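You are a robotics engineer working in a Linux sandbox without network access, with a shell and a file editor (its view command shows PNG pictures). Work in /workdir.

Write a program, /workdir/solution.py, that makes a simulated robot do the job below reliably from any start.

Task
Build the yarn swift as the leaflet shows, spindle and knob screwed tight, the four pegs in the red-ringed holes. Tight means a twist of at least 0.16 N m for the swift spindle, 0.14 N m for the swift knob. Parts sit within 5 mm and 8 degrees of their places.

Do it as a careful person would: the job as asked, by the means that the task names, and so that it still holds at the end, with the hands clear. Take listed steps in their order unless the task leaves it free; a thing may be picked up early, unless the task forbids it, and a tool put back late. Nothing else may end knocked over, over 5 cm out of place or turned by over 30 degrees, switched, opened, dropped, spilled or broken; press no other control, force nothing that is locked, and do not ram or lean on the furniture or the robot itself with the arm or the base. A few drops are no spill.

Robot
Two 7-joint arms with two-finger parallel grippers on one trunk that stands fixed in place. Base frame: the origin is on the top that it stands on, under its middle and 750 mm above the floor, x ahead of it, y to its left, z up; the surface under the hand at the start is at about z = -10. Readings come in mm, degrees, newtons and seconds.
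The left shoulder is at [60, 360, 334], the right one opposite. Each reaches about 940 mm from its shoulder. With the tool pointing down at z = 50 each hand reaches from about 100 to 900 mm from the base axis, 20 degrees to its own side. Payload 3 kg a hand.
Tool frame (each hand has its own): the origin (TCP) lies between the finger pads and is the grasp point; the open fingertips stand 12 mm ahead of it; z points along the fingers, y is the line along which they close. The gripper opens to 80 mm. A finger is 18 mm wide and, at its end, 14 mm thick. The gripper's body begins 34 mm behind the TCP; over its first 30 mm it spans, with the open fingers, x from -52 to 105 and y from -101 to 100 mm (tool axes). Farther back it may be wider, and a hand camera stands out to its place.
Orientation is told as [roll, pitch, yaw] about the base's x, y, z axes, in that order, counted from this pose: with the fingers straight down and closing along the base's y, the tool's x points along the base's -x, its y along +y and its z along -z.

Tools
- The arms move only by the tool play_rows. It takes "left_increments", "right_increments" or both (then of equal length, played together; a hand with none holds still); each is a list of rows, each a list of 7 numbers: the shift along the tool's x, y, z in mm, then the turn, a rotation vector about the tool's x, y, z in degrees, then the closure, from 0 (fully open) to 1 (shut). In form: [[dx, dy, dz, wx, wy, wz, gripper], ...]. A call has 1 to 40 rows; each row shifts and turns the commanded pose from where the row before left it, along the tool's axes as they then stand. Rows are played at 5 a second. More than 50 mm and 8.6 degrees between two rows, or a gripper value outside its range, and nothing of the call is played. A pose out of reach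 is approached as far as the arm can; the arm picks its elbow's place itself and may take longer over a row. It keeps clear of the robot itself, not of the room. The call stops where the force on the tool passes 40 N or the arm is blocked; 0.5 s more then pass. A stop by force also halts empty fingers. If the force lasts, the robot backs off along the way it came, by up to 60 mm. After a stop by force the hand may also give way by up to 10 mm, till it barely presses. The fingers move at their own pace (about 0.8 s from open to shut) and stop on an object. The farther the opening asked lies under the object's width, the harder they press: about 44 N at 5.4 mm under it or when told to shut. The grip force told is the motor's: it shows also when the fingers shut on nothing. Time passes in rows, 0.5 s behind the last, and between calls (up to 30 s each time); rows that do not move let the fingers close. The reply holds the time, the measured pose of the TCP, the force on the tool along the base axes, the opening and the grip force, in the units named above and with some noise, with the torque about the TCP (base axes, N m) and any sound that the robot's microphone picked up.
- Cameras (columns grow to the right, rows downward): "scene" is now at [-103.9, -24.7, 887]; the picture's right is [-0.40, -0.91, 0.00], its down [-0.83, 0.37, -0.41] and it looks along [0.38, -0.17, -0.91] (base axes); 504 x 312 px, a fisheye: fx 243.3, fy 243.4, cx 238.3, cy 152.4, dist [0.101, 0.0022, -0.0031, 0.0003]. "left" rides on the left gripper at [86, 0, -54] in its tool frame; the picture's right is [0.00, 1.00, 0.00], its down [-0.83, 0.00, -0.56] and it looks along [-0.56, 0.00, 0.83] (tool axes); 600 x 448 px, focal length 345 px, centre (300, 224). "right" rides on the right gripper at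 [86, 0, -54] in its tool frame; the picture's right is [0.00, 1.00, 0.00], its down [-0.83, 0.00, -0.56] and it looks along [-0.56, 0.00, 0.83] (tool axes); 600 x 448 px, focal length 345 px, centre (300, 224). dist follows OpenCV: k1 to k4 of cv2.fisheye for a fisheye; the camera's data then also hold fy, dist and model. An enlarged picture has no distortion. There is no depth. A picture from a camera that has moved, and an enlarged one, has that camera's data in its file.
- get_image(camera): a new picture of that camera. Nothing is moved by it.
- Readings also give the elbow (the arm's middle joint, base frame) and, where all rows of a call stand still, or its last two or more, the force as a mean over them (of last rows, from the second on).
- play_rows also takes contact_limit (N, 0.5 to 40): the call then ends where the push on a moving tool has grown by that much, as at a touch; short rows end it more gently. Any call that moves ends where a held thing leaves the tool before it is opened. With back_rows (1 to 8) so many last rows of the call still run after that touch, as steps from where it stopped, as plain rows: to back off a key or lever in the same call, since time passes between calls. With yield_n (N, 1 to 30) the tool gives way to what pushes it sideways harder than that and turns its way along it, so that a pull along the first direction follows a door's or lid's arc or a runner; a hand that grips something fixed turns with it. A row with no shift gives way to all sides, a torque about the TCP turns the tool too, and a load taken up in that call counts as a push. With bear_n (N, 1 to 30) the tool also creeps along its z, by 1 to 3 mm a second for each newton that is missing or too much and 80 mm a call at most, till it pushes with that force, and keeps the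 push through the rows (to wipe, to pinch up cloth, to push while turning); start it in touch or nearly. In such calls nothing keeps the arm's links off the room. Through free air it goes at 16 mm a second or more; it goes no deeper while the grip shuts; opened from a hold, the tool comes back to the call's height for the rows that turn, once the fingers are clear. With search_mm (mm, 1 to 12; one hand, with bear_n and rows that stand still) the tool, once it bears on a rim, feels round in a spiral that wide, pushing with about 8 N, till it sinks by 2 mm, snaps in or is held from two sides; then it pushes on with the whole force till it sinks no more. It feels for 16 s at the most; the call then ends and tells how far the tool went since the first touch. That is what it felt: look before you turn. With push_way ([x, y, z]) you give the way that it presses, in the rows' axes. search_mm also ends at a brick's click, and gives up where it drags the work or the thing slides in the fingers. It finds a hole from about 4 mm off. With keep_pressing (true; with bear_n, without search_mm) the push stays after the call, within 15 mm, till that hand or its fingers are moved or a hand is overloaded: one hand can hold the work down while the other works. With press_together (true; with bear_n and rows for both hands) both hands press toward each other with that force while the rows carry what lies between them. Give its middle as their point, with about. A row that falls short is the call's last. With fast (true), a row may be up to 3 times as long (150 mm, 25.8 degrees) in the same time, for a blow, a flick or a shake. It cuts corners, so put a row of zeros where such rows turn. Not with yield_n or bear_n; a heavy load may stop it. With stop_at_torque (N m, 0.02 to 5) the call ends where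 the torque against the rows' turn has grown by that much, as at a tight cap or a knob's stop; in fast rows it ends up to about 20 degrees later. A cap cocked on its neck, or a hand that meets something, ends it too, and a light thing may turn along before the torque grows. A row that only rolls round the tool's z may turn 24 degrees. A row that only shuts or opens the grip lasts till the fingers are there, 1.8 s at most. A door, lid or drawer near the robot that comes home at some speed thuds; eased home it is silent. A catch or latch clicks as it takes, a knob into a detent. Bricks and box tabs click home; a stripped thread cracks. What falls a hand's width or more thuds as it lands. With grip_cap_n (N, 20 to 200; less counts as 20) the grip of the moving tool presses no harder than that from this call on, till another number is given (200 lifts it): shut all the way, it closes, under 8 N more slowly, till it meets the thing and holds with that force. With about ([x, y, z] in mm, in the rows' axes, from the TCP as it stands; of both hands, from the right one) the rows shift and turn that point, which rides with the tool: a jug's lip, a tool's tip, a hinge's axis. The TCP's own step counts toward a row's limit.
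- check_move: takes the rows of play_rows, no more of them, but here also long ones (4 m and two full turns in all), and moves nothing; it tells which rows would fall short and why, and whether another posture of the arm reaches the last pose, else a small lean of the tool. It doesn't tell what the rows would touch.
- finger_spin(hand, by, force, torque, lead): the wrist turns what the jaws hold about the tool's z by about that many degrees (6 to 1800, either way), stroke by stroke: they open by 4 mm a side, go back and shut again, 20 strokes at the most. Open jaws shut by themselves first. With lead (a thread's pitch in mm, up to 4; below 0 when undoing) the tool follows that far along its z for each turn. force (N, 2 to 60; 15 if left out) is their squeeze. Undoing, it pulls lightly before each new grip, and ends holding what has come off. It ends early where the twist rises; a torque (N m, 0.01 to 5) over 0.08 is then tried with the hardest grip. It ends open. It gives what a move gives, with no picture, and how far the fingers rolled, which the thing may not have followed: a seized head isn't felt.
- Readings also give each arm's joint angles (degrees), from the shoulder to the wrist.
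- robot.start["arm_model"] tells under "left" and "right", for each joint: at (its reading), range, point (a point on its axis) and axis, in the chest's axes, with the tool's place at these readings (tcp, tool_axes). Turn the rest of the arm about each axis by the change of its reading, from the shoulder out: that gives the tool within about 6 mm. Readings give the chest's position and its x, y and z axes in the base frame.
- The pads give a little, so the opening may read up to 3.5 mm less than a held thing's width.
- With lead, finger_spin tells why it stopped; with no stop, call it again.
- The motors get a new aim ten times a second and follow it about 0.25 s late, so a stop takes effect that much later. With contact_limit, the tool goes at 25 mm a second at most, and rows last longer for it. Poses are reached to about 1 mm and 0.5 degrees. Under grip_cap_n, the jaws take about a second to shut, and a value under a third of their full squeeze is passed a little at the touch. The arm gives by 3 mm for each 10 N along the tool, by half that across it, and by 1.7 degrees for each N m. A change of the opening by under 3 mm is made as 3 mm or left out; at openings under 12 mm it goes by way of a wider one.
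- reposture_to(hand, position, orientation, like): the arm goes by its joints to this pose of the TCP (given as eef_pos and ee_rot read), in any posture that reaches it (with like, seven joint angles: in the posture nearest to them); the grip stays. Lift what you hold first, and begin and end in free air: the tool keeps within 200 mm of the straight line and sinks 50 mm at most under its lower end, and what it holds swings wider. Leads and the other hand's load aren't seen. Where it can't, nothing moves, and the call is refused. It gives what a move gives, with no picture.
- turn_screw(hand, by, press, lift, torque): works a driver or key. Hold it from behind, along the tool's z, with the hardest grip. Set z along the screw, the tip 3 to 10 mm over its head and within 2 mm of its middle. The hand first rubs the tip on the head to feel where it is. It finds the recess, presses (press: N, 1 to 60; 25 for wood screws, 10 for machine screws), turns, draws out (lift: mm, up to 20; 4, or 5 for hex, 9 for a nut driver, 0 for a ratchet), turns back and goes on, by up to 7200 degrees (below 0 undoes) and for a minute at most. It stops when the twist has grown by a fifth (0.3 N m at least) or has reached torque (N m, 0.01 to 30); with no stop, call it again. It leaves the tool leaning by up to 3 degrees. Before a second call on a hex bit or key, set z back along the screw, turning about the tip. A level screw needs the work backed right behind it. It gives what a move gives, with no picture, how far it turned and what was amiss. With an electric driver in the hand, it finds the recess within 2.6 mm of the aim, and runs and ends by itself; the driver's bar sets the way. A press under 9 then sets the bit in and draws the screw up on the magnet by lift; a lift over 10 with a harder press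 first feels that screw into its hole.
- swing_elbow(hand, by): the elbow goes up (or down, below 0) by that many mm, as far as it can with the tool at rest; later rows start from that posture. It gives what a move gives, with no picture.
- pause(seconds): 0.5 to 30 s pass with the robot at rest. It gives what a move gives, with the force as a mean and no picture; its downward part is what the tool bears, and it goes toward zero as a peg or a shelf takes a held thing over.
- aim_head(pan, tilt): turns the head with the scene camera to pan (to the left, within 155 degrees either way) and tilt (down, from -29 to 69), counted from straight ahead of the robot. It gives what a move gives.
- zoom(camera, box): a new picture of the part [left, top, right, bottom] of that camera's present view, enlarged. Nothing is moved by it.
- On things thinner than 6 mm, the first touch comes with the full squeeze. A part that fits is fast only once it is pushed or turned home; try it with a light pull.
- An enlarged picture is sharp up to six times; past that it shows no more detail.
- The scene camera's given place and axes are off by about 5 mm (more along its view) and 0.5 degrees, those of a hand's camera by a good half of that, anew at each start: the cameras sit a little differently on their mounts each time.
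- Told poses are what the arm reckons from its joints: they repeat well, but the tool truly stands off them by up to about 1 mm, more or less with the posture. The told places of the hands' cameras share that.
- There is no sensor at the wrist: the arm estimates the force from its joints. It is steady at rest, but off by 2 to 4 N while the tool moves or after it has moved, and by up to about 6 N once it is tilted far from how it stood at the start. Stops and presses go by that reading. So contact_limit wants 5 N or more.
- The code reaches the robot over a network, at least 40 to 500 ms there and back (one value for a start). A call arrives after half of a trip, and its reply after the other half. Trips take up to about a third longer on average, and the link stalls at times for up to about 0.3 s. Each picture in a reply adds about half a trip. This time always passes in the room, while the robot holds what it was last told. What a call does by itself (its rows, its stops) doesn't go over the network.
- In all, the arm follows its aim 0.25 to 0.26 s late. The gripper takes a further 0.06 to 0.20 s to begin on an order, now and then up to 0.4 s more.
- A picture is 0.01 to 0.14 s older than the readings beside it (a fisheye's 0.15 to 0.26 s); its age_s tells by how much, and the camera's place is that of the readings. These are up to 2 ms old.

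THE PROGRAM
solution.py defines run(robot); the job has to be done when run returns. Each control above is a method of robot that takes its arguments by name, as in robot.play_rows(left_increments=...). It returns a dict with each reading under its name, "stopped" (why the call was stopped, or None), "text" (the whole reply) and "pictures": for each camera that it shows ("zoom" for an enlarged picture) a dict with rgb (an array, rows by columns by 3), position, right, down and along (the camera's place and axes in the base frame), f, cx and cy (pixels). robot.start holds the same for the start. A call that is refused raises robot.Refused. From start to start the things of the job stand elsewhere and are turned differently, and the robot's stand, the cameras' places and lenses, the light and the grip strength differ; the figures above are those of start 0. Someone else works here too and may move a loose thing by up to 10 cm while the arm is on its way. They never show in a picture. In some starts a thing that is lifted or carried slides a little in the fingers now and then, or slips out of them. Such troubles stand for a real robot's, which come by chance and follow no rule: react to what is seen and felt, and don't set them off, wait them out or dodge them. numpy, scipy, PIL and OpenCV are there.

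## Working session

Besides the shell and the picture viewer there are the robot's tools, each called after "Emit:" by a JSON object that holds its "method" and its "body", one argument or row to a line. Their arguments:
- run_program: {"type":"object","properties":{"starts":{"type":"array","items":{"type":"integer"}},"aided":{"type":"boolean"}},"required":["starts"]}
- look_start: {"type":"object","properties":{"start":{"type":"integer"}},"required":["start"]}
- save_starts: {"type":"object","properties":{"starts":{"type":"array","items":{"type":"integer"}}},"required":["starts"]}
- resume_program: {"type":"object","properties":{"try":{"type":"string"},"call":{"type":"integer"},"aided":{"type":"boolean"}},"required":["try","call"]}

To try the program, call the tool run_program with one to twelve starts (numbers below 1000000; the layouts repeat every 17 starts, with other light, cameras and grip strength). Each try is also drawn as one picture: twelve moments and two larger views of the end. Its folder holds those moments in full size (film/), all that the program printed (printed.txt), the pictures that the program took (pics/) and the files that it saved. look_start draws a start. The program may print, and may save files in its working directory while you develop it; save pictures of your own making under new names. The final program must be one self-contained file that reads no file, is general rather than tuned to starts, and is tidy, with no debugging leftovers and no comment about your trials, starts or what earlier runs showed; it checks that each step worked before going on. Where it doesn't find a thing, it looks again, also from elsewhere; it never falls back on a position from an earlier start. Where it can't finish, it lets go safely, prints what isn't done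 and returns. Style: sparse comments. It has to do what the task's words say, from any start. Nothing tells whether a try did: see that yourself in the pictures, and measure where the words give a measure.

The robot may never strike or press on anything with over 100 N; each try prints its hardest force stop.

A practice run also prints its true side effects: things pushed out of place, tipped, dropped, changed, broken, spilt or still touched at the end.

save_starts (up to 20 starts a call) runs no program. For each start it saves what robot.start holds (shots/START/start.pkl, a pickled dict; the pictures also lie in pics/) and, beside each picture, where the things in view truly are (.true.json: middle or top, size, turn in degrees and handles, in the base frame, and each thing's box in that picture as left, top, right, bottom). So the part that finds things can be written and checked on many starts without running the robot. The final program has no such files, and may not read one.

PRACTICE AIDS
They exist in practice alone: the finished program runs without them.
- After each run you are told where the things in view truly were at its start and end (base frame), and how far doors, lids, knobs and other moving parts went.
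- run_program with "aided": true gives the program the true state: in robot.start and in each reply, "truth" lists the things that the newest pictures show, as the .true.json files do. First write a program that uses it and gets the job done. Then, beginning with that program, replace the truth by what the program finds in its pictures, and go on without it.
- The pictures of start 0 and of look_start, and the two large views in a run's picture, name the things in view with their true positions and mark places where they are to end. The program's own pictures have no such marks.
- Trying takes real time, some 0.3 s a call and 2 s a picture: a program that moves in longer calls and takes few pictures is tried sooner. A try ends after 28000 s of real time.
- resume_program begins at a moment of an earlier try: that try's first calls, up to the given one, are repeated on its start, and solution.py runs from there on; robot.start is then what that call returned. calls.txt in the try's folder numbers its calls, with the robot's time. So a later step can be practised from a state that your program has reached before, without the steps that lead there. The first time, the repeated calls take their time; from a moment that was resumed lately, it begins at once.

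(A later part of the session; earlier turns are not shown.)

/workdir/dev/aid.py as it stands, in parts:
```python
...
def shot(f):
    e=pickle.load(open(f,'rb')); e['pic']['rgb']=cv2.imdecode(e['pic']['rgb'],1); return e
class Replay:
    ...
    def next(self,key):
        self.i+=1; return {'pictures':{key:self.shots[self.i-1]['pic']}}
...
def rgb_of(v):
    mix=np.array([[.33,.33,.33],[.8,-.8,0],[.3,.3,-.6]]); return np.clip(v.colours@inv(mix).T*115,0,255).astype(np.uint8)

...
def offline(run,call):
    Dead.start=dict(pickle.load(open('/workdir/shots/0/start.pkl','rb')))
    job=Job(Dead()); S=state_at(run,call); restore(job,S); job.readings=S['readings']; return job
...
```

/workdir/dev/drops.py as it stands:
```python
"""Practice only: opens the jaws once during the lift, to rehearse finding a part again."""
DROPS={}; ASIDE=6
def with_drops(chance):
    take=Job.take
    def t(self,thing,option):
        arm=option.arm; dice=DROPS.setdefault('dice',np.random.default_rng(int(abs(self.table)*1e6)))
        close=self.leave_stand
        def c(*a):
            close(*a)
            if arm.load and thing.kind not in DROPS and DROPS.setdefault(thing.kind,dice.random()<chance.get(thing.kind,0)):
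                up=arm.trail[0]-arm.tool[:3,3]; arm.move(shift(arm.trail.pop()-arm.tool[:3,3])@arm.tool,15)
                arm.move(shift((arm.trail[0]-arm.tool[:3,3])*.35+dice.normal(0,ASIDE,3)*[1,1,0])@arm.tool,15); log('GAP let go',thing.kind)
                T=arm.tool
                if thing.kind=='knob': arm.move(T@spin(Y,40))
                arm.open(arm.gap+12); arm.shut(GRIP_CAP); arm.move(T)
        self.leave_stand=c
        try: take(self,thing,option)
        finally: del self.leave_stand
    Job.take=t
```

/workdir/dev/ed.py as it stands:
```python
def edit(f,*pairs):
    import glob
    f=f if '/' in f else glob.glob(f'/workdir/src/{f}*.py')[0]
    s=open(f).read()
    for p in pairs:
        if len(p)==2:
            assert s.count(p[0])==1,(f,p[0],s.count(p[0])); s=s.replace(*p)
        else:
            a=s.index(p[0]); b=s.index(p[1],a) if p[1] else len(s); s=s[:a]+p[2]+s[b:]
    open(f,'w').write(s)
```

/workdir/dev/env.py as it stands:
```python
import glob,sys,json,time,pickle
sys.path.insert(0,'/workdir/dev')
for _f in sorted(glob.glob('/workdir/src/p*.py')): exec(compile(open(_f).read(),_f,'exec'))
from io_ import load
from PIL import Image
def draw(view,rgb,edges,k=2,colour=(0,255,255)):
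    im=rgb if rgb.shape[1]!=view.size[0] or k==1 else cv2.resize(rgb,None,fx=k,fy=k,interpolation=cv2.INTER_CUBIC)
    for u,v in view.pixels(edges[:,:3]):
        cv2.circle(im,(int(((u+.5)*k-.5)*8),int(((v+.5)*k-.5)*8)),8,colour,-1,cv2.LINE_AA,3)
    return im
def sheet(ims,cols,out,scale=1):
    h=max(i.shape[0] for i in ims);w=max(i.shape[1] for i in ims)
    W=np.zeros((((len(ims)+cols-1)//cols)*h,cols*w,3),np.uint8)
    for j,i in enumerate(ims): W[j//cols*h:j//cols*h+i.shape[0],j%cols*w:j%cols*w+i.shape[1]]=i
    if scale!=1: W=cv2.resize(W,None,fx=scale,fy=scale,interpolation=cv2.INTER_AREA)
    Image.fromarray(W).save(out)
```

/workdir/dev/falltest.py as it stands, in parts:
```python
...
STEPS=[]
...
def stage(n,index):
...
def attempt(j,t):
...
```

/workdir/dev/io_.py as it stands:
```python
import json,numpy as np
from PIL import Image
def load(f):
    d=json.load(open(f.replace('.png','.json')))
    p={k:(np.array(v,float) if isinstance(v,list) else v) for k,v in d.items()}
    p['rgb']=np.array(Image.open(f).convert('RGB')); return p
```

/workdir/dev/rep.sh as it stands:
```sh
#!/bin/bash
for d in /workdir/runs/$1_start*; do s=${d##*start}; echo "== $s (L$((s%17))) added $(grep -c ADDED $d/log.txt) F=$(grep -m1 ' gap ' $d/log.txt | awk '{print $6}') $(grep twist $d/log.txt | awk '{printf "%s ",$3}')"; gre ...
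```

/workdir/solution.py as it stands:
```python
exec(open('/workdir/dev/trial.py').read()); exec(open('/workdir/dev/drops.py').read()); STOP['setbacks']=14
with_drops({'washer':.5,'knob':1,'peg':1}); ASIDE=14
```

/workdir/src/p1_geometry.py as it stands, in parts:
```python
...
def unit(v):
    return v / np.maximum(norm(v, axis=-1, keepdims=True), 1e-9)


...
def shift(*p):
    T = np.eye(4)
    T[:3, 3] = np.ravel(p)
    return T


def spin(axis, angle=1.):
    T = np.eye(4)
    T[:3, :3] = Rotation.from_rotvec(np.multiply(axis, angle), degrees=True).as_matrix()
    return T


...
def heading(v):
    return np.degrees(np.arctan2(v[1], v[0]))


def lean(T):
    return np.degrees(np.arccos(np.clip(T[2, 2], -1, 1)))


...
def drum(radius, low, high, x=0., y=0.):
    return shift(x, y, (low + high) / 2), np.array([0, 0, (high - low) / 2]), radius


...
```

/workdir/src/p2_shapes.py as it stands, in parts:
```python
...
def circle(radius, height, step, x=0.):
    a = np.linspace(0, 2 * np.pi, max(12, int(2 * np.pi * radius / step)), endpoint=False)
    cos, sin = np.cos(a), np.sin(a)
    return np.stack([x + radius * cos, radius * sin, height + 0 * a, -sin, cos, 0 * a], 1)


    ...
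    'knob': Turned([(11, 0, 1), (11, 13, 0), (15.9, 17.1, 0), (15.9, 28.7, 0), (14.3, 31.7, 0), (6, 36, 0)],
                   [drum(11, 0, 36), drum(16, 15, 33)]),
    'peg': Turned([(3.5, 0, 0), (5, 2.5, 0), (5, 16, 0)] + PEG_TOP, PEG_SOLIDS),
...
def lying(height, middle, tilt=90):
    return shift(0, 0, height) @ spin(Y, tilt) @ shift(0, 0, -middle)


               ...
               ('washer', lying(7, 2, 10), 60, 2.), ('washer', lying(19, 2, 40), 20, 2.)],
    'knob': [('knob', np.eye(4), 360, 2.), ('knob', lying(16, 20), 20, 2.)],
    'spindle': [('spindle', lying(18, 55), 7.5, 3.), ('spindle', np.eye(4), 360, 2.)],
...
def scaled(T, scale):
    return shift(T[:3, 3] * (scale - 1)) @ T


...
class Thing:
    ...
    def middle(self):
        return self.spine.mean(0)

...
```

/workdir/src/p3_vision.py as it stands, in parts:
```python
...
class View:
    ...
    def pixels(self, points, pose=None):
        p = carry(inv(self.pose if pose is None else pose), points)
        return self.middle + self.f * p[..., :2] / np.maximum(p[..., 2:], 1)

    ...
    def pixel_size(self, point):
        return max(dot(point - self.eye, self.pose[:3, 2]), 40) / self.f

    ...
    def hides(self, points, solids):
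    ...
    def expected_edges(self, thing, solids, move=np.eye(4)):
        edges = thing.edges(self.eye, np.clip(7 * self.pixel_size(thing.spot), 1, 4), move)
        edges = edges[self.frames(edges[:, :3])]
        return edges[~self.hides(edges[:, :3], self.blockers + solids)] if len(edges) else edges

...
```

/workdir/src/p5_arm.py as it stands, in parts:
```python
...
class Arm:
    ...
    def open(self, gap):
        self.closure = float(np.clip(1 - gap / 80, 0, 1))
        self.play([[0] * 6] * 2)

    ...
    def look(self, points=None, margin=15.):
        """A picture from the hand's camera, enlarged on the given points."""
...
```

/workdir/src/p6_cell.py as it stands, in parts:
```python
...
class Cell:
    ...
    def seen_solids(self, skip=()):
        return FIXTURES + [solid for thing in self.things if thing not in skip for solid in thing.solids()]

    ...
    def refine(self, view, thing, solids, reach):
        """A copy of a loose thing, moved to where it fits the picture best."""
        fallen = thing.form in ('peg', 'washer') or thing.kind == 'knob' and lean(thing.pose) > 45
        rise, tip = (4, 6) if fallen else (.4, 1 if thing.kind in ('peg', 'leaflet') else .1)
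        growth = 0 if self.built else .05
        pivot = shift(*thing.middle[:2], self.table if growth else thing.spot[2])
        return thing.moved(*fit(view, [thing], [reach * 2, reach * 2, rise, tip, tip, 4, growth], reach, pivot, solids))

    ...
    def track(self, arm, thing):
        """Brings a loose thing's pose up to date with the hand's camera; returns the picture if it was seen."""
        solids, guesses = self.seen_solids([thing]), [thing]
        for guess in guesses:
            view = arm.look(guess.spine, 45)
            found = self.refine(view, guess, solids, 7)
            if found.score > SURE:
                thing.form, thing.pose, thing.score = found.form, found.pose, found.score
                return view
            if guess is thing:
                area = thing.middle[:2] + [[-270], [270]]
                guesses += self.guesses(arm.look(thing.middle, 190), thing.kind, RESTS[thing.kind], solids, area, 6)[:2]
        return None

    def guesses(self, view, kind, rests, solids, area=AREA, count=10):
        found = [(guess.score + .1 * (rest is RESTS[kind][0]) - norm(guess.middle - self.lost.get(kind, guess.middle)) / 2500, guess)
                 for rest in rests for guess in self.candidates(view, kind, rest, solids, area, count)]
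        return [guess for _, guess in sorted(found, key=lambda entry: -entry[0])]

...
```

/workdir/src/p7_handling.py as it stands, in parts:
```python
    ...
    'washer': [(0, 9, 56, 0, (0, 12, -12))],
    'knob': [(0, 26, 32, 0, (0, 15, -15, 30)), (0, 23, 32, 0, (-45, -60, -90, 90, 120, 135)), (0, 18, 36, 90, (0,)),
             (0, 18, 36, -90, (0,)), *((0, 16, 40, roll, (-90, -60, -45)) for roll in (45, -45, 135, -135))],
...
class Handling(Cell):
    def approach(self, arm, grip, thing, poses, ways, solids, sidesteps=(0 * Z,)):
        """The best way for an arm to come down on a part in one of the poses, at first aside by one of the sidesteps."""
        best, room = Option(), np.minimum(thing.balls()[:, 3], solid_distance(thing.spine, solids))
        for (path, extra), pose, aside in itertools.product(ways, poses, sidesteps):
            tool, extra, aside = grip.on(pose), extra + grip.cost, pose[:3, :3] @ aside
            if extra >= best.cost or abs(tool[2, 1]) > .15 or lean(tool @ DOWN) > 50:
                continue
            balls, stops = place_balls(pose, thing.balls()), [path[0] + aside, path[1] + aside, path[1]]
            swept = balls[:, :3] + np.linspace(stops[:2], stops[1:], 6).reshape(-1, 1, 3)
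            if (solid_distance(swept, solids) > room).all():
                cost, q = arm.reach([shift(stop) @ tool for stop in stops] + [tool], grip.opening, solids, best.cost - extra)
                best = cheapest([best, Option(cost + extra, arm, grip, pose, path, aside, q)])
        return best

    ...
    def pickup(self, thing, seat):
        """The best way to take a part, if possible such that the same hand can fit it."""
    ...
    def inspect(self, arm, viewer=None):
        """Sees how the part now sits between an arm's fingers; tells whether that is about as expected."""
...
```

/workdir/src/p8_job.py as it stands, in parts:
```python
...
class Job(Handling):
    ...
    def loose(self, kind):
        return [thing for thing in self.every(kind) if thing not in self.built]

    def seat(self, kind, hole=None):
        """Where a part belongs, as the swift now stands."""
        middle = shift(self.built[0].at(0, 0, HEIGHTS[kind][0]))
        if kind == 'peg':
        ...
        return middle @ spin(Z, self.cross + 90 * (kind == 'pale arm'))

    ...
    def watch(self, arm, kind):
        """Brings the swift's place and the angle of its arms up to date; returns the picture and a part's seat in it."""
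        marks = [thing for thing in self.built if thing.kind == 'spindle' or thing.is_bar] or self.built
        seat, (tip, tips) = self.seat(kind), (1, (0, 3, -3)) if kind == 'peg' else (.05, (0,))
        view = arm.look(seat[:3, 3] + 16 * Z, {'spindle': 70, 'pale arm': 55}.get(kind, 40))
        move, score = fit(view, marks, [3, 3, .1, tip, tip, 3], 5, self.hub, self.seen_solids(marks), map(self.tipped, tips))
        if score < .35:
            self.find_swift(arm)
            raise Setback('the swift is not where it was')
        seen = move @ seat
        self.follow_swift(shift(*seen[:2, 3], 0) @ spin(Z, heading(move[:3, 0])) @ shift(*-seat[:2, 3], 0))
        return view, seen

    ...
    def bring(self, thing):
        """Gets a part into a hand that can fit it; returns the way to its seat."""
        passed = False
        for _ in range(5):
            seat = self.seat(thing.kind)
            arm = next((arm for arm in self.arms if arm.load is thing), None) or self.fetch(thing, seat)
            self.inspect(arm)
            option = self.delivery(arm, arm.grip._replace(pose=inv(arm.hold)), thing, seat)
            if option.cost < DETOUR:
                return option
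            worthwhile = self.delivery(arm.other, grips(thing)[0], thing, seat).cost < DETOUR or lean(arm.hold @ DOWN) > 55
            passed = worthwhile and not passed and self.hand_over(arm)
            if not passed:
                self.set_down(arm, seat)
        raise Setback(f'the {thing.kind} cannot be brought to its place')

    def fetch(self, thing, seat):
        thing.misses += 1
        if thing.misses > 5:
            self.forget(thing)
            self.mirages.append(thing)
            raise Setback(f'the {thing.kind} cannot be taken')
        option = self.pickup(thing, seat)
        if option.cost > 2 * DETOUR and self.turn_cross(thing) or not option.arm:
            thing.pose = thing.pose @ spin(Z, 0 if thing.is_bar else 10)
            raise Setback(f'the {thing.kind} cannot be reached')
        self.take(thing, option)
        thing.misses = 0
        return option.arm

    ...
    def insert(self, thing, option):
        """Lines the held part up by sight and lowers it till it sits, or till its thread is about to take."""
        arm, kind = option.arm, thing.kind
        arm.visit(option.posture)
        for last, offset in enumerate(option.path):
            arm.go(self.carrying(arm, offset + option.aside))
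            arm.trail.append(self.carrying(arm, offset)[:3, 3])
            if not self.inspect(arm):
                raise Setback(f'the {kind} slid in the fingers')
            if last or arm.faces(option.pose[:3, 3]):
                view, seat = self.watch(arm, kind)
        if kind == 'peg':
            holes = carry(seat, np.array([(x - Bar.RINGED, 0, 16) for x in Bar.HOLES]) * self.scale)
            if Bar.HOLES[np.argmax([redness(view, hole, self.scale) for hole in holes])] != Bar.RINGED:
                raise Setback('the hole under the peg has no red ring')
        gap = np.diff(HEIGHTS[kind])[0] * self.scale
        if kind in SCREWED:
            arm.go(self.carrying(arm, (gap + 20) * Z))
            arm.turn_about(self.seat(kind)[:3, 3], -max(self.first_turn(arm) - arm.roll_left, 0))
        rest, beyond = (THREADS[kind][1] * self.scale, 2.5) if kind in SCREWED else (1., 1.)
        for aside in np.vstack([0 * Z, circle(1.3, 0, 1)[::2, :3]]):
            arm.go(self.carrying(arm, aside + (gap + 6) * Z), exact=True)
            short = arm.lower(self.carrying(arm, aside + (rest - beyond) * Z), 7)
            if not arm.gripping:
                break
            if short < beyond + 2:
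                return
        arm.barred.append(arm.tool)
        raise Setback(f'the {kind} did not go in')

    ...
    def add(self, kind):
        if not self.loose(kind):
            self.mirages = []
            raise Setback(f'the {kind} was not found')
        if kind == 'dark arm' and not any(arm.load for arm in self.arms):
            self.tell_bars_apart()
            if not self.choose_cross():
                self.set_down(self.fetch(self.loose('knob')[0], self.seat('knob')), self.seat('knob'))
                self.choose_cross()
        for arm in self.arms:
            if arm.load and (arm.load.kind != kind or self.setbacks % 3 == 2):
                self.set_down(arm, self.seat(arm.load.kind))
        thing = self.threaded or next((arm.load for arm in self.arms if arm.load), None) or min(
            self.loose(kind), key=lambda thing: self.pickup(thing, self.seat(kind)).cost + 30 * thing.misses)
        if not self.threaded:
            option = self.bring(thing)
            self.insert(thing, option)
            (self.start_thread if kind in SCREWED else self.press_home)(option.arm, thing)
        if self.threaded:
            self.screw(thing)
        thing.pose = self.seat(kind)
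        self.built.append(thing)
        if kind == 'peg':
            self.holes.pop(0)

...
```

```bash
cd /workdir; python - <<'E'
exec(open('dev/ed.py').read())
edit('p2',("('knob', lying(16, 20), 20, 2.)],","('knob', lying(16, 20, 94), 20, 2.),\n             ('knob', lying(21, 20, 118), 20, 2.), ('knob', lying(36, 0, 180), 360, 2.)],"))
edit('p6',("        fallen = thing.form in ('peg', 'washer') or thing.kind == 'knob' and lean(thing.pose) > 45\n        rise, tip = (4, 6) if fallen else (.4, 1 if thing.kind in ('peg', 'leaflet') else .1)\n",
"""        unsteady = thing.kind in ('peg', 'leaflet') or thing.kind == 'knob' and lean(thing.pose) > 45
        rise, tip = (4, 6) if thing.form in ('peg', 'washer') else (.4, 1 if unsteady else .1)
"""),
("""            if found.score > SURE:
                thing.form,""","""            if found.score > SURE and view.hides(found.spine + 25 * unit(view.eye - found.spine), view.blockers).mean() < .6:
                thing.form,"""))
edit('p7',("(-45, -60, -90, 90, 120, 135)","(-47, -60, -90, 90, 120, 135, 165, -135)"),("lean(tool @ DOWN) > 50","lean(tool @ DOWN) > 54"))
edit('p8',("""        move, score = fit(view, marks, [3, 3, .1, tip, tip, 3], 5, self.hub, self.seen_solids(marks), map(self.tipped, tips))
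""","""        sight = unit(seat[:3, 3] - view.eye)
        depth = 3 if sight[2] < -.5 or kind == 'peg' else .05  # a level view tells the stud's distance poorly
        move, score = fit(view, marks, [depth, 3, .1, tip, tip, 3], 5, self.hub @ spin(Z, heading(sight)),
                          self.seen_solids(marks), map(self.tipped, tips))
"""),
("circle(1.3, 0, 1)[::2, :3]]","circle(1.3, 0, 1)[::2, :3], circle(2.6, 0, 2)[:, :3]]"),
("""            arm = next((arm for arm in self.arms if arm.load is thing), None) or self.fetch(thing, seat)
            self.inspect(arm)
""","""            arm = self.holder(thing)
"""),
("    def fetch(self, thing, seat):\n",'''    def holder(self, thing):
        """Has a part taken, unless it is held already, and looked at; returns that arm."""
        arm = next((arm for arm in self.arms if arm.load is thing), None) or self.fetch(thing)
        self.inspect(arm)
        return arm

    def fetch(self, thing):
'''),
("        option = self.pickup(thing, seat)\n        if option.cost > 2","        option = self.pickup(thing, self.seat(thing.kind))\n        if option.cost > 2"),
("self.fetch(self.loose('knob')[0], self.seat('knob'))","self.holder(self.loose('knob')[0])"))
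E
cat > /tmp/c.py <<'E'
import sys; sys.argv=sys.argv[:1]
exec(open('/workdir/dev/falltest.py').read())
np.set_printoptions(precision=2)
for c in (531,536,622,625,404,408,438,441,448):
    e=shot(f'/workdir/runs/047_start183/d/{c:04d}.pkl'); j=offline('047_start183',c); print(c,'%.2f'%unit(j.seat('knob' if c>500 else 'dark arm')[:3,3]-e['pic']['position'])[2],end=' | ')
j,t=stage(9,4); t.pose=shift(286,151,j.table)@scaled(lying(36,0,180),j.scale)
def tr(s,a,t):
    if 100<lean(t.pose)<130: t.pose=shift(*t.middle[:2],s.table)@spin(Z,heading(t.pose[:3,2]))@scaled(lying(16,20,94),s.scale)
    return True
Job.track=tr
print(attempt(j,t),STEPS)
j=offline('047_start179',433); j.things=[t for t in j.things if t.kind!='knob']
for c in (429,430,431,432,433,434,435):
    try: e=shot(f'/workdir/runs/047_start179/d/{c:04d}.pkl')
    except Exception: continue
    j.readings=e['readings']; j.call=lambda *a,**k:{'pictures':{'zoom':e['pic']}}; v=[a for a in j.arms if a.name==e['args']['camera']][0].look()
    print(c,*['%.2f %s %.0f |'%(g.score,g.middle.round(),lean(g.pose)) for g in j.guesses(v,'knob',RESTS['knob'],j.seen_solids())[:5]])
E
OMP_NUM_THREADS=1 python /tmp/c.py
```

```text
531 -0.55 | 536 -0.23 | 622 -0.54 | 625 -0.18 | 404 -0.88 | 408 -0.82 | 438 -0.88 | 441 -0.82 | 448 -0.79 | True ['R10', 'L0']
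430 0.48 [284. 148.   8.] 0 | 0.57 [287. 152.   6.] 94 | 0.41 [282. 144.   6.] 94 | 0.41 [287. 150.  12.] 118 | 0.42 [144. 465.   6.] 94 |
433
434 0.45 [291. 154.   8.] 0 |
435
```

```bash
cd /workdir; cat > /tmp/c.py <<'E'
exec(open('/workdir/dev/env.py').read()); exec(open('/workdir/dev/aid.py').read())
np.set_printoptions(precision=2,suppress=True)
j=offline('047_start179',433); j.things=[t for t in j.things if t.kind!='knob']; ims=[]
for c in (430,433,434):
    e=shot(f'/workdir/runs/047_start179/d/{c:04d}.pkl'); T=[t for t in e['truth'] if 'knob' in t['name']][0]; print(T['centre'],T['tilt'],j.table,j.scale)
    j.readings=e['readings']; j.call=lambda *a,**k:{'pictures':{'zoom':e['pic']}}; v=[a for a in j.arms if a.name==e['args']['camera']][0].look()
    t=Thing('knob','knob',shift(*T['centre'][:2],j.table)@scaled(lying(36,0,180),j.scale),j.scale); f=j.refine(v,t,[],4); print(f.score,f.middle)
    u=v.pixels(t.middle).astype(int); r=int(40/v.pixel_size(t.middle)); k=max(1,150//r)
    im=draw(v,rgb_of(v).copy(),v.expected_edges(f,[]),k)[(u[1]-r)*k:(u[1]+r)*k,(u[0]-r)*k:(u[0]+r)*k]; ims.append(im)
sheet(ims,3,'/tmp/s.png')
E
python /tmp/c.py
```

```text
[286.0, 151.0, 9.0] 151 -9.64507041323837 0.9832695792995253
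0.38828414706809816 [285.45 151.67   8.07]
[286.0, 151.0, 9.0] 151 -9.64507041323837 0.9832695792995253
0.1559434350807813 [288.57 152.49   8.01]
[286.0, 151.0, 9.0] 151 -9.64507041323837 0.9832695792995253
0.3580765362537578 [288.85 150.87   8.05]
```

View /tmp/s.png

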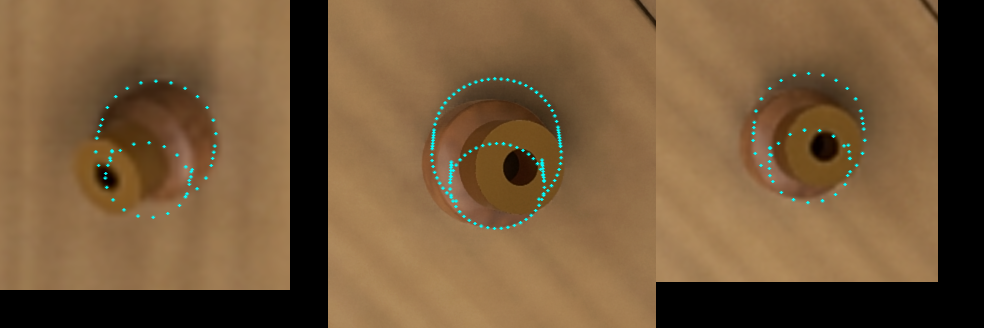

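```bash
cd /workdir; python - <<'E'
exec(open('dev/ed.py').read())
edit('p2',("('knob', lying(21, 20, 118), 20, 2.), ('knob', lying(36, 0, 180), 360, 2.)],","('knob', lying(19, 18, 152), 30, 2.), ('knob', lying(19, 18, 118), 20, 2.), ('knob', lying(18, 18, 180), 360, 2.)],"),
("[drum(11, 0, 36), drum(16, 15, 33)]),","[drum(11, 0, 36), drum(16, 15, 33)], rings=[(4.3, 0)]),"))
E
cat > /tmp/c.py <<'E'
import sys; sys.argv=sys.argv[:1]
exec(open('/workdir/dev/falltest.py').read())
for a in (0,100,200):
    j,t=stage(9,4); t.pose=shift(286,151,j.table)@spin(Z,a)@scaled(lying(19,18,152),j.scale)
    def tr(s,a,t): STEPS.append('%.0f'%lean(t.pose)); return True
    Job.track=tr; t0=time.time()
    print(attempt(j,t),STEPS,time.time()-t0)
j=offline('047_start179',433); j.things=[t for t in j.things if t.kind!='knob']
for c in (430,434):
    e=shot(f'/workdir/runs/047_start179/d/{c:04d}.pkl')
    j.readings=e['readings']; j.call=lambda *a,**k:{'pictures':{'zoom':e['pic']}}; v=[a for a in j.arms if a.name==e['args']['camera']][0].look()
    print(c,*['%.2f %s %.0f |'%(g.score,g.middle.round(),lean(g.pose)) for g in j.guesses(v,'knob',RESTS['knob'],j.seen_solids())[:5]])
E
OMP_NUM_THREADS=1 python /tmp/c.py;  awk '$1>=440 && $1<=520' runs/047_start185/log.txt | grep -v "gap\|watch" | cut -c1-135; awk '$1>=255 && $1<=380' runs/047_start183/log.txt | grep -v "track\|watch\|stopped" | cut -c1-115
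```

```text
True ['turn165', 'turn195', 'not_be_reached', '152', '152', 'R10', 'L0'] 3.7184340953826904
True ['152', '152', 'R11', 'down', '180', '180', 'R10', 'L0'] 10.524521112442017
True ['152', '152', 'R9', 'down', '94', '94', 'R4'] 10.169170379638672
430 0.71 [287. 151.   9.] 152 | 0.48 [284. 148.   8.] 0 | 0.57 [287. 152.   6.] 94 | 0.50 [314. 315.   6.] 94 | 0.53 [144. 465.   6.] 94 |
434 0.72 [287. 151.   9.] 151 | 0.45 [291. 154.   8.] 0 | 0.55 [190. -33.   6.] 93 | 0.45 [296. 144.   9.] 152 | 0.40 [289. 153.   9.] 118 |
 440 SETBACK the knob slipped out
 448  track r knob True 0.67>0.71 [192.3 257.5  17.7] [-0.3  0.4 -0.2]
 448 take knob left cost 103 tilt 15 grip 2 skew 0 [ 0.  0. 52.] [ 13.  17.  51. 164. 134. -27.  20.]
 452 SETBACK no free way for the left arm
 452 take knob right cost 51 tilt 15 grip 2 skew 0 [  0.   0. 170.] [ 99.  20. -21. 119.  21.  29. -27.]
 458  track r knob True 0.71>0.73 [192.6 257.3  17.5] [ 0.3 -0.2 -0.1]
 461 SETBACK the right hand did not get through
 462 take knob right cost 167 tilt 15 grip 2 skew 0 [  0.   0. 170.] [ 99.  20. -21. 119.  21.  29. -27.]
 466  track r knob True 0.73>0.73 [192.5 257.5  17.5] [-0.1  0.2 -0.1]
 469 SETBACK the right hand did not get through
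 483 turn_cross True 150>139
 483 SETBACK the knob cannot be reached
 483 take knob right cost 30 tilt 0 grip 0 skew 0 [  0.   0. 170.] [ 79.  23.  -2. 108.   1.  49.  67.]
 491  track r knob True 0.73>0.74 [192.4 257.4  17. ] [-0.1 -0.1 -0.4]
 494 SETBACK the right hand did not get through
 495 SETBACK the knob cannot be taken
 509  track l knob False 0.41>0.41 [  65.4 -270.3   17.8] [0. 0. 0.]
 257  twist 0.22 2
 257 ADDED spindle t=455
 259 take washer left cost 2 tilt 0 grip 0 skew 0 [  0.   0. 170.] [ 45.   3.   1. 138.  -0.  39.  76.]
 272  gap 50.8 of 52.1 37.1 [0.  0.2 0.5]
 273   GAP left washer 50.8 28.5 play_rows [399.7   4.2  51. ]
 274   GAP left washer 28.5 0.0 play_rows [398.9   5.  193.7]
 274 SETBACK the washer slipped out
 282 turn_cross False 0>0
 282 SETBACK the washer cannot be reached
 282 take washer left cost 14 tilt 30 grip 0 skew 0 [  0.   0. 170.] [ 53.  19.   3. 115. -19.  73. -25.]
 293 SETBACK the left hand did not get through
 295 take washer right cost 24 tilt 30 grip 0 skew 0 [  0.   0. 170.] [ 41.  -1.   4. 149.  65.  23.  75.]
 313  gap 50.0 of 52.1 37.1 [-3.8  1.5  1. ]
 316  inspect washer 0.86 [-0.4 -0.1  0.4  0.3 -0.1  0. ]
 316 insert washer right cost 1 [  0.   0. 100.] [  57.   18.    1.  109.   -1.   53. -151.]
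 320  inspect washer 0.84 [-1.   0.1  4.7 -0.2 -0.1 -0. ]
 323  inspect washer 0.84 [ 0.3  0.1  0.2 -0.  -0.1 -0. ]
 328  short -0.3
 330  measure washer 0.86 -0.1 true ('-0.2', 0)
 330 ADDED washer t=601
 332 cross 90 True
 332 take dark arm left cost 3 tilt 0 grip 0 skew 0 [  0.   0. 170.] [ 10.  -6.   0. 151.   0.  34.   7.]
 350  gap 28.1 of 27.9 37.0 [0.6 1.4 0.1]
 352   GAP left dark arm 28.1 0.0 play_rows [476.2 287.2 158.7]
 352    heard: thud
 352 SETBACK the dark arm slipped out
 360 cross 90 True
 360 take dark arm left cost 3 tilt 0 grip 0 skew 0 [  0.   0. 170.] [  9.  -5.   1. 151.   0.  34.   6.]
 373  gap 28.1 of 27.9 36.7 [ 1.2 -0.6  0.9]
 374   GAP left dark arm 28.1 0.0 play_rows [476.4 287.2  34.5]
 375 SETBACK the dark arm slipped out
```

```bash
cd /workdir; echo "exec(open('/workdir/dev/trial.py').read()); STOP['setbacks']=25" > solution.py; rm -rf runs/03[6-9]_* runs/04[0-3]_*; python -c "exec(open('solution.py').read())"
```

```text
(no output)
```

Emit:
{"method": "run_program", "body": {
  "starts": [187,188,190,191,192,193],
  "aided": true
}}

```text
start 187: the program ran to its end; ended at 1172 s after 633 calls; force stops 0; side effects: none; picture: runs/048_start187/film.png
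truly, at the start (base frame, mm): limestone swift foot middle [281.0, -1.0, 27.0], turned 4.0 degrees; brass washer middle [466.0, -21.0, 18.0], turned -75.0 degrees; dark swift arm middle [333.0, 203.0, 2.0], turned 3.0 degrees; pale swift arm middle [383.0, 384.0, 2.0], turned 3.0 degrees; skein peg middle [278.0, -253.0, 57.0], turned -102.0 degrees; skein peg middle [267.0, -305.0, 57.0], turned -102.0 degrees; skein peg middle [255.0, -357.0, 57.0], turned -102.0 degrees; swift spindle middle [38.0, -211.0, 9.0], turned 63.0 degrees; swift knob middle [448.0, -295.0, 9.0], turned 8.0 degrees; washer block middle [466.0, -21.0, 7.0], turned -75.0 degrees; leaflet middle [663.0, -336.0, 127.0], turned -100.0 degrees; peg block middle [261.0, -331.0, 1.0], turned -102.0 degrees
truly, at the end (base frame, mm): limestone swift foot middle [281.0, 0.0, 27.0], turned 4.0 degrees; brass washer middle [280.0, 0.0, 142.0], turned -16.0 degrees; dark swift arm middle [281.0, 0.0, 156.0], turned -136.0 degrees; pale swift arm middle [281.0, 0.0, 156.0], turned 134.0 degrees; skein peg middle [386.0, 102.0, 213.0], turned -1.0 degrees; skein peg middle [178.0, 104.0, 212.0], turned 2.0 degrees; skein peg middle [176.0, -102.0, 212.0], turned -60.0 degrees; skein peg middle [384.0, -106.0, 212.0], turned 180.0 degrees; swift spindle middle [281.0, 0.0, 116.0], turned -70.0 degrees; swift knob middle [281.0, 0.0, 189.0], turned 48.0 degrees
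The swift is built.

start 188: the program ran to its end; ended at 750 s after 436 calls; force stops 0; side effects: none; picture: runs/048_start188/film.png
truly, at the start (base frame, mm): limestone swift foot middle [408.0, 264.0, 25.0], turned 91.0 degrees; brass washer middle [413.0, 108.0, 17.0], turned -70.0 degrees; dark swift arm middle [335.0, 427.0, 3.0], turned 13.0 degrees; pale swift arm middle [185.0, 520.0, 3.0], turned 0.0 degrees; skein peg middle [141.0, -7.0, 51.0], turned -86.0 degrees; skein peg middle [145.0, -53.0, 51.0], turned -86.0 degrees; skein peg middle [148.0, -100.0, 51.0], turned -86.0 degrees; skein peg middle [152.0, -146.0, 51.0], turned -86.0 degrees; swift spindle middle [387.0, -139.0, 10.0], turned 60.0 degrees; swift knob middle [234.0, 188.0, 10.0], turned 67.0 degrees; leaflet middle [658.0, 146.0, 119.0], turned -82.0 degrees; washer block middle [413.0, 108.0, 8.0], turned -70.0 degrees; peg block middle [147.0, -77.0, 3.0], turned -86.0 degrees
truly, at the end (base frame, mm): limestone swift foot middle [408.0, 265.0, 25.0], turned 91.0 degrees; brass washer middle [408.0, 265.0, 126.0], turned 170.0 degrees; dark swift arm middle [409.0, 265.0, 138.0], turned -30.0 degrees; pale swift arm middle [430.0, 615.0, 3.0], turned -39.0 degrees; skein peg middle [141.0, -7.0, 51.0], turned -86.0 degrees; skein peg middle [145.0, -53.0, 51.0], turned -86.0 degrees; skein peg middle [148.0, -100.0, 51.0], turned -86.0 degrees; skein peg middle [152.0, -146.0, 51.0], turned -86.0 degrees; swift spindle middle [408.0, 265.0, 103.0], turned 27.0 degrees; swift knob middle [234.0, 188.0, 10.0], turned 67.0 degrees
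Stopped: the left arm found no way. Not fitted: pale arm, knob, peg, peg, peg, peg.

start 190: the program ran to its end; ended at 1111 s after 655 calls; force stops 0; side effects: none; picture: runs/048_start190/film.png
truly, at the start (base frame, mm): limestone swift foot middle [357.0, 127.0, 28.0], turned 87.0 degrees; brass washer middle [272.0, -65.0, 20.0], turned -77.0 degrees; dark swift arm middle [319.0, 285.0, 6.0], turned -174.0 degrees; pale swift arm middle [368.0, 454.0, 6.0], turned 175.0 degrees; skein peg middle [90.0, -72.0, 54.0], turned -57.0 degrees; skein peg middle [116.0, -111.0, 54.0], turned -57.0 degrees; skein peg middle [141.0, -150.0, 54.0], turned -57.0 degrees; skein peg middle [167.0, -189.0, 54.0], turned -57.0 degrees; swift spindle middle [382.0, -141.0, 12.0], turned -79.0 degrees; swift knob middle [281.0, -147.0, 12.0], turned 67.0 degrees; leaflet middle [671.0, -177.0, 122.0], turned -104.0 degrees
truly, at the end (base frame, mm): limestone swift foot middle [357.0, 128.0, 28.0], turned 87.0 degrees; dark swift arm middle [356.0, 127.0, 141.0], turned 152.0 degrees; pale swift arm middle [356.0, 127.0, 141.0], turned 62.0 degrees; skein peg middle [416.0, 242.0, 190.0], turned -25.0 degrees; skein peg middle [471.0, 67.0, 190.0], turned 65.0 degrees; skein peg middle [298.0, 14.0, 191.0], turned -174.0 degrees; skein peg middle [242.0, 187.0, 190.0], turned -26.0 degrees; swift spindle middle [357.0, 128.0, 106.0], turned 161.0 degrees; swift knob middle [357.0, 128.0, 170.0], turned -31.0 degrees
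The swift is built.

start 191: the program ran to its end; ended at 1021 s after 624 calls; force stops 0; side effects: none; picture: runs/048_start191/film.png
truly, at the start (base frame, mm): limestone swift foot middle [198.0, 162.0, 32.0], turned 159.0 degrees; brass washer middle [432.0, 9.0, 23.0], turned -58.0 degrees; dark swift arm middle [354.0, 406.0, 7.0], turned 173.0 degrees; pale swift arm middle [479.0, 548.0, 7.0], turned -177.0 degrees; skein peg middle [264.0, -20.0, 63.0], turned -85.0 degrees; skein peg middle [268.0, -74.0, 63.0], turned -85.0 degrees; skein peg middle [273.0, -128.0, 63.0], turned -85.0 degrees; skein peg middle [278.0, -182.0, 63.0], turned -85.0 degrees; swift spindle middle [405.0, -155.0, 14.0], turned -107.0 degrees; swift knob middle [188.0, -2.0, 14.0], turned -47.0 degrees; leaflet middle [688.0, -143.0, 126.0], turned -78.0 degrees; washer block middle [432.0, 9.0, 12.0], turned -58.0 degrees
truly, at the end (base frame, mm): limestone swift foot middle [198.0, 162.0, 32.0], turned 159.0 degrees; dark swift arm middle [198.0, 162.0, 164.0], turned 75.0 degrees; pale swift arm middle [198.0, 162.0, 164.0], turned 165.0 degrees; skein peg middle [237.0, 307.0, 221.0], turned -130.0 degrees; skein peg middle [54.0, 201.0, 221.0], turned -162.0 degrees; skein peg middle [159.0, 17.0, 221.0], turned -160.0 degrees; skein peg middle [343.0, 123.0, 221.0], turned -162.0 degrees; swift spindle middle [198.0, 162.0, 123.0], turned -135.0 degrees; swift knob middle [198.0, 162.0, 197.0], turned -54.0 degrees
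The swift is built.

start 192: the program ran to its end; ended at 1391 s after 746 calls; force stops 0; side effects: none; picture: runs/048_start192/film.png
truly, at the start (base frame, mm): limestone swift foot middle [386.0, 263.0, 30.0], turned -108.0 degrees; brass washer middle [450.0, 87.0, 21.0], turned -113.0 degrees; dark swift arm middle [333.0, 411.0, 5.0], turned 5.0 degrees; pale swift arm middle [383.0, 562.0, 5.0], turned 20.0 degrees; skein peg middle [160.0, 39.0, 59.0], turned -104.0 degrees; skein peg middle [147.0, -11.0, 59.0], turned -104.0 degrees; skein peg middle [135.0, -61.0, 59.0], turned -104.0 degrees; skein peg middle [122.0, -111.0, 59.0], turned -104.0 degrees; swift spindle middle [438.0, -66.0, 13.0], turned 91.0 degrees; swift knob middle [241.0, 193.0, 13.0], turned -5.0 degrees; leaflet middle [664.0, 66.0, 122.0], turned -79.0 degrees; washer block middle [450.0, 87.0, 11.0], turned -113.0 degrees
truly, at the end (base frame, mm): limestone swift foot middle [386.0, 263.0, 30.0], turned -108.0 degrees; dark swift arm middle [385.0, 264.0, 154.0], turned -118.0 degrees; pale swift arm middle [385.0, 264.0, 154.0], turned -28.0 degrees; skein peg middle [261.0, 329.0, 209.0], turned 136.0 degrees; skein peg middle [453.0, 391.0, 209.0], turned -43.0 degrees; skein peg middle [319.0, 138.0, 209.0], turned 107.0 degrees; skein peg middle [511.0, 197.0, 209.0], turned -74.0 degrees; swift spindle middle [386.0, 263.0, 116.0], turned -48.0 degrees; swift knob middle [386.0, 263.0, 186.0], turned 132.0 degrees
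The swift is built.

start 193: the program ran to its end; ended at 1158 s after 655 calls; force stops 0; side effects: none; picture: runs/048_start193/film.png
truly, at the start (base frame, mm): limestone swift foot middle [259.0, -221.0, 28.0], turned 83.0 degrees; brass washer middle [385.0, -436.0, 20.0], turned -90.0 degrees; dark swift arm middle [359.0, -64.0, 5.0], turned 8.0 degrees; pale swift arm middle [251.0, 56.0, 5.0], turned -167.0 degrees; skein peg middle [277.0, -528.0, 56.0], turned -119.0 degrees; skein peg middle [253.0, -572.0, 56.0], turned -119.0 degrees; skein peg middle [229.0, -615.0, 56.0], turned -119.0 degrees; skein peg middle [205.0, -659.0, 56.0], turned -119.0 degrees; swift spindle middle [453.0, -250.0, 12.0], turned 175.0 degrees; swift knob middle [448.0, -554.0, 12.0], turned -109.0 degrees; washer block middle [385.0, -436.0, 10.0], turned -90.0 degrees; leaflet middle [721.0, -360.0, 133.0], turned -81.0 degrees; peg block middle [241.0, -593.0, 4.0], turned -119.0 degrees
truly, at the end (base frame, mm): limestone swift foot middle [259.0, -221.0, 28.0], turned 83.0 degrees; dark swift arm middle [259.0, -220.0, 149.0], turned 179.0 degrees; pale swift arm middle [259.0, -220.0, 149.0], turned 89.0 degrees; skein peg middle [257.0, -357.0, 202.0], turned -87.0 degrees; skein peg middle [121.0, -218.0, 202.0], turned -1.0 degrees; skein peg middle [261.0, -83.0, 202.0], turned 60.0 degrees; skein peg middle [396.0, -222.0, 202.0], turned -62.0 degrees; swift spindle middle [259.0, -221.0, 111.0], turned -114.0 degrees; swift knob middle [259.0, -221.0, 180.0], turned 56.0 degrees
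The swift is built.
```

```bash
cd /workdir; dev/rep.sh 048 12 | cut -c1-130
```

```text
== 187 (L0) added 9 F=35.8 0.20 0.29 
 137 SETBACK the spindle slid in the fingers
 632 VERDICT sp 0/0/0 br 1/-0/0 da 0/0/0 pa 0/0/0 kn 0/0/0 sk -2/1/3 sk -2/-0/2 sk -2/-0/3 sk -1/-0/0
== 188 (L1) added 3 F=36.8 0.20 
 347 SETBACK the left arm found no way
 349 SETBACK the left arm found no way
 350 set_down left
 350 SETBACK the left arm found no way
 352 SETBACK the left arm found no way
 354 SETBACK the left arm found no way
 355 set_down left
 356 SETBACK the left arm found no way
 358 SETBACK the left arm found no way
 360 SETBACK the left arm found no way
 361 set_down left
 361 SETBACK the left arm found no way
== 190 (L3) added 9 F=37.2 0.20 0.27 
 529 SETBACK the swift is not where it was
 654 VERDICT sp 0/1/0 da 1/1/0 pa 1/1/0 kn 0/1/0 sk -2/0/1 sk -1/0/1 sk -2/1/3 sk -1/0/2
== 191 (L4) added 9 F=33.1 0.24 0.32 
 289 set_down right
 623 VERDICT sp 0/-0/0 da 0/-0/0 pa 0/-0/0 kn 0/-1/0 sk -1/-0/2 sk -2/-0/2 sk -1/-0/1 sk -1/-0/1
== 192 (L5) added 9 F=37.9 0.29 0.31 
 321 SETBACK the pale arm slipped out
 345 SETBACK the pale arm slipped out
 369 SETBACK the pale arm slipped out
 394 SETBACK the pale arm slipped out
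 419 SETBACK the pale arm slipped out
 745 VERDICT sp 0/1/0 br 1/0/0 da 1/-0/0 pa 1/-0/0 kn 0/0/0 sk -2/1/4 sk 1/1/0 sk -2/1/1 sk -2/1/2
== 193 (L6) added 9 F=39.6 0.29 0.30 
 277 set_down right
 342 SETBACK the pale arm slipped out
 654 VERDICT sp 0/-1/0 br 1/-0/0 da 1/-0/0 pa 1/-0/0 kn 0/0/0 sk -3/0/3 sk -1/0/1 sk -1/0/2 sk -2/0/2
```

```bash
cd /workdir; awk '$1>=322 && $1<=352' runs/048_start188/log.txt | cut -c1-230; tail -5 runs/048_start188/log.txt | cut -c1-200; echo; awk '$1>=300 && $1<=450' runs/048_start192/log.txt | grep -v SETB | cut -c1-130; awk '$1>=320 && $1<=345' runs/048_start193/log.txt | cut -c1-130;  cat dev/rd.py
```

```text
 322  inspect dark arm 0.59 [-0.1 -0.3  0.   0.1 -0.  -0. ]
 323  watch dark arm 0.55 [ 0.1 -0.5] 0.0 dz -0.0
 327  short -0.1
 329  watch dark arm 0.56 [-0.4  0.2] -0.0 dz 0.0
 329  measure dark arm 0.65 -0.7 true ('0.1', 0)
 329 ADDED dark arm t=543
 331 take pale arm left cost 33 tilt 0 grip 0 skew 0 [ 83.9 107.   42.6] [-14.  14. -25. 159.  36.  10. -74.]
 336  track l pale arm True 0.76>0.88 [185.1 519.4   3.1] [-0.2 -0.3  0.2]
 343  gap 28.0 of 27.8 38.8 [-1.6 -1.   0. ]
 346  inspect pale arm 0.79 [ 0.2 -0.1 -0.5  0.  -0.5  0.1]
 346 insert pale arm left cost 1 [  0.   0. 100.] [  9. -10.   4. 145.   2.  45.  72.]
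 347   refused reposture_to it found no way there; nothing moved
 347   refused reposture_to it found no way there; nothing moved
 347   refused reposture_to it found no way there; nothing moved
 347 SETBACK the left arm found no way
 349  inspect pale arm 0.85 [ 0.3 -0.2  0.  -0.  -0.1  0. ]
 349 insert pale arm left cost 1 [  0.   0. 100.] [ 18. -13.   5. 148.   1.  45. -98.]
 349   refused reposture_to it found no way there; nothing moved
 349   refused reposture_to it found no way there; nothing moved
 349   refused reposture_to it found no way there; nothing moved
 349 SETBACK the left arm found no way
 350 set_down left
 350   refused reposture_to it found no way there; nothing moved
 350   refused reposture_to it found no way there; nothing moved
 350   refused reposture_to it found no way there; nothing moved
 350 SETBACK the left arm found no way
 352  inspect pale arm 0.84 [-0. -0.  0.  0. -0.  0.]
 352 insert pale arm left cost 17 [  0.   0. 100.] [-12. -40.  20. 168.  17.  52.  53.]
 352   refused reposture_to it found no way there; nothing moved
 352   refused reposture_to it found no way there; nothing moved
 352   refused reposture_to it found no way there; nothing moved
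 352 SETBACK the left arm found no way
 374   refused reposture_to it found no way there; nothing moved
 374 SETBACK the left arm found no way
 377   stopped play_rows row 27 (left): force on tool changed
 378   stopped play_rows row 3 (left): force on tool changed 
 378  short 22.5

 302  short -0.8
 304  watch dark arm 0.60 [-0.2 -0.1] -0.0 dz 0.0
 304  measure dark arm 0.69 -0.7 true ('-0.6', 0)
 304 ADDED dark arm t=552
 306 take pale arm left cost 2 tilt 0 grip 0 skew 0 [  0.   0. 170.] [-32.  -7.   1. 153.   0.  34. -12.]
 310  track l pale arm True 0.85>0.91 [382.7 561.3   5.6] [ 0.2  0.2 -0.1]
 312  track l pale arm True 0.91>0.88 [382.9 561.    5.2] [ 0.3 -0.3 -0.3]
 319  gap 30.8 of 30.7 38.4 [ 0.4 -2.2  0.9]
 320   stopped play_rows row 3 (left): held thing left tool; 
 320   GAP left pale arm 30.8 0.0 play_rows [417.5 573.   37.8]
 330  track l pale arm True 0.71>0.85 [382.1 561.    5.6] [ 0.6 -0.5 -0.1]
 330 take pale arm left cost 2 tilt 0 grip 0 skew 0 [  0.   0. 170.] [-32.  -7.   1. 153.   0.  34. -12.]
 334  track l pale arm True 0.85>0.92 [382.3 560.9   5.6] [ 0.2 -0.1 -0. ]
 336  track l pale arm True 0.92>0.87 [382.7 560.8   5.4] [ 0.4 -0.1 -0.2]
 343  gap 30.8 of 30.7 38.4 [-0.9 -0.9  2.9]
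 345   stopped play_rows row 10 (left): held thing left tool;
 345   GAP left pale arm 30.8 0.0 play_rows [417.  572.5 171.7]
 354  track l pale arm True 0.70>0.85 [381.9 561.    5.6] [ 0.5 -0.6 -0. ]
 354 take pale arm left cost 2 tilt 0 grip 0 skew 0 [  0.   0. 170.] [-32.  -7.   1. 153.   0.  34. -12.]
 358  track l pale arm True 0.85>0.92 [382.3 561.    5.6] [ 0.4 -0.  -0. ]
 360  track l pale arm True 0.92>0.87 [382.6 560.7   5.2] [ 0.3 -0.3 -0.3]
 367  gap 30.8 of 30.7 37.9 [ 2.1 -0.6 -1. ]
 369   stopped play_rows row 3 (left): held thing left tool; 
 369   GAP left pale arm 30.8 0.0 play_rows [417.2 572.6  74.9]
 379  track l pale arm True 0.70>0.84 [384.  560.6   5.7] [ 0.7 -0.4  0. ]
 379 take pale arm left cost 2 tilt 0 grip 0 skew 0 [  0.   0. 170.] [-31.  -7.   1. 152.   0.  34. -12.]
 383  track l pale arm True 0.84>0.90 [384.1 560.6   5.7] [ 0.2 -0.  -0. ]
 385  track l pale arm True 0.90>0.88 [384.3 560.4   5.3] [ 0.2 -0.3 -0.4]
 392  gap 30.8 of 30.7 38.3 [ 2.4 -1.1  0.5]
 393   stopped play_rows row 3 (left): held thing left tool; 
 393   GAP left pale arm 30.8 0.0 play_rows [419.4 572.6  37.7]
 404  track l pale arm True 0.70>0.85 [382.9 561.1   5.7] [ 0.5 -0.3  0. ]
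 404 take pale arm left cost 2 tilt 0 grip 0 skew 0 [  0.   0. 170.] [-32.  -7.   1. 153.   0.  34. -12.]
 408  track l pale arm True 0.85>0.91 [383.1 561.1   5.6] [ 0.1 -0.  -0.1]
 410  track l pale arm True 0.91>0.88 [383.4 560.6   5.6] [ 0.3 -0.5 -0. ]
 417  gap 30.8 of 30.7 37.9 [0.2 0.2 2. ]
 419   stopped play_rows row 11 (left): held thing left tool;
 419   GAP left pale arm 30.8 0.0 play_rows [417.6 572.  180.9]
 419    heard: thud
 428  track l pale arm True 0.70>0.85 [381.  560.5   5.7] [ 0.3 -0.6 -0. ]
 428 take pale arm left cost 2 tilt 0 grip 0 skew 0 [  0.   0. 170.] [-30.  -7.  -1. 153.  -0.  34. -12.]
 432  track l pale arm True 0.85>0.91 [381.3 560.5   5.6] [ 0.3  0.1 -0.1]
 434  track l pale arm True 0.91>0.88 [381.7 560.4   5.3] [ 0.3 -0.1 -0.3]
 441  gap 30.8 of 30.7 38.2 [ 0.  -0.3  0.1]
 444  inspect pale arm 0.78 [-0.1  0.1  0.1  0.  -0.1  0.1]
 444 insert pale arm left cost 1 [  0.   0. 100.] [  9. -20.  -2. 152.  -1.  48. -22.]
 447  inspect pale arm 0.78 [ 0.1 -0.1  0.1  0.   0.1 -0.1]
 448  watch pale arm 0.51 [-0.1  1.3] 0.2 dz -0.0
 450  inspect pale arm 0.79 [-0.3  0.2  0.3  0.  -0.  -0. ]
 322   stopped play_rows row 16 (left): force on tool changed
 323  short 0.5
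 325  watch dark arm 0.58 [ 0.2 -0.1] -0.0 dz 0.0
 325  measure dark arm 0.75 -0.9 true ('0.1', 0)
 325 ADDED dark arm t=592
 327 take pale arm left cost 11 tilt 0 grip 0 skew 0 [ 54.1 -86.5 127.5] [ 55.   8.  -1. 143.   0.  30.  67.]
 331  track l pale arm True 0.69>0.81 [251.1  55.3   4.7] [ 1.7 -1.6  0. ]
 333  track l pale arm True 0.81>0.87 [251.4  55.5   4.4] [ 0.2  0.2 -0.3]
 340  gap 29.8 of 29.8 39.8 [ 0.2  1.3 -0.4]
 342   stopped play_rows row 8 (left): held thing left tool; 
 342   GAP left pale arm 29.8 0.0 play_rows [326.3   0.2 110.2]
 342 SETBACK the pale arm slipped out
"""rd.py run a b arm: readings over calls"""
import sys,pickle,numpy as np
np.set_printoptions(precision=1,suppress=True,linewidth=200)
run,a,b,arm=sys.argv[1],int(sys.argv[2]),int(sys.argv[3]),sys.argv[4]
calls={int(l.split()[0]):l.split()[3] for l in open(f'/workdir/runs/{run}/calls.txt') if l[0].isdigit()}
for c in range(a,b+1):
    try: r=pickle.load(open(f'/workdir/runs/{run}/s/{c:04d}.pkl','rb'))['readings']
    except Exception as e: continue
    if calls.get(c)=='zoom': print(c,'zoom'); continue
    g=lambda k:np.array(r[f'{arm}_{k}'])
    print(c,calls.get(c)[:6],g('eef_pos'),g('ee_rot'),'F',g('wrist_force'),'gap',g('finger_gap'),*([g('joint angles')] if sys.argv[5:] else []))
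```

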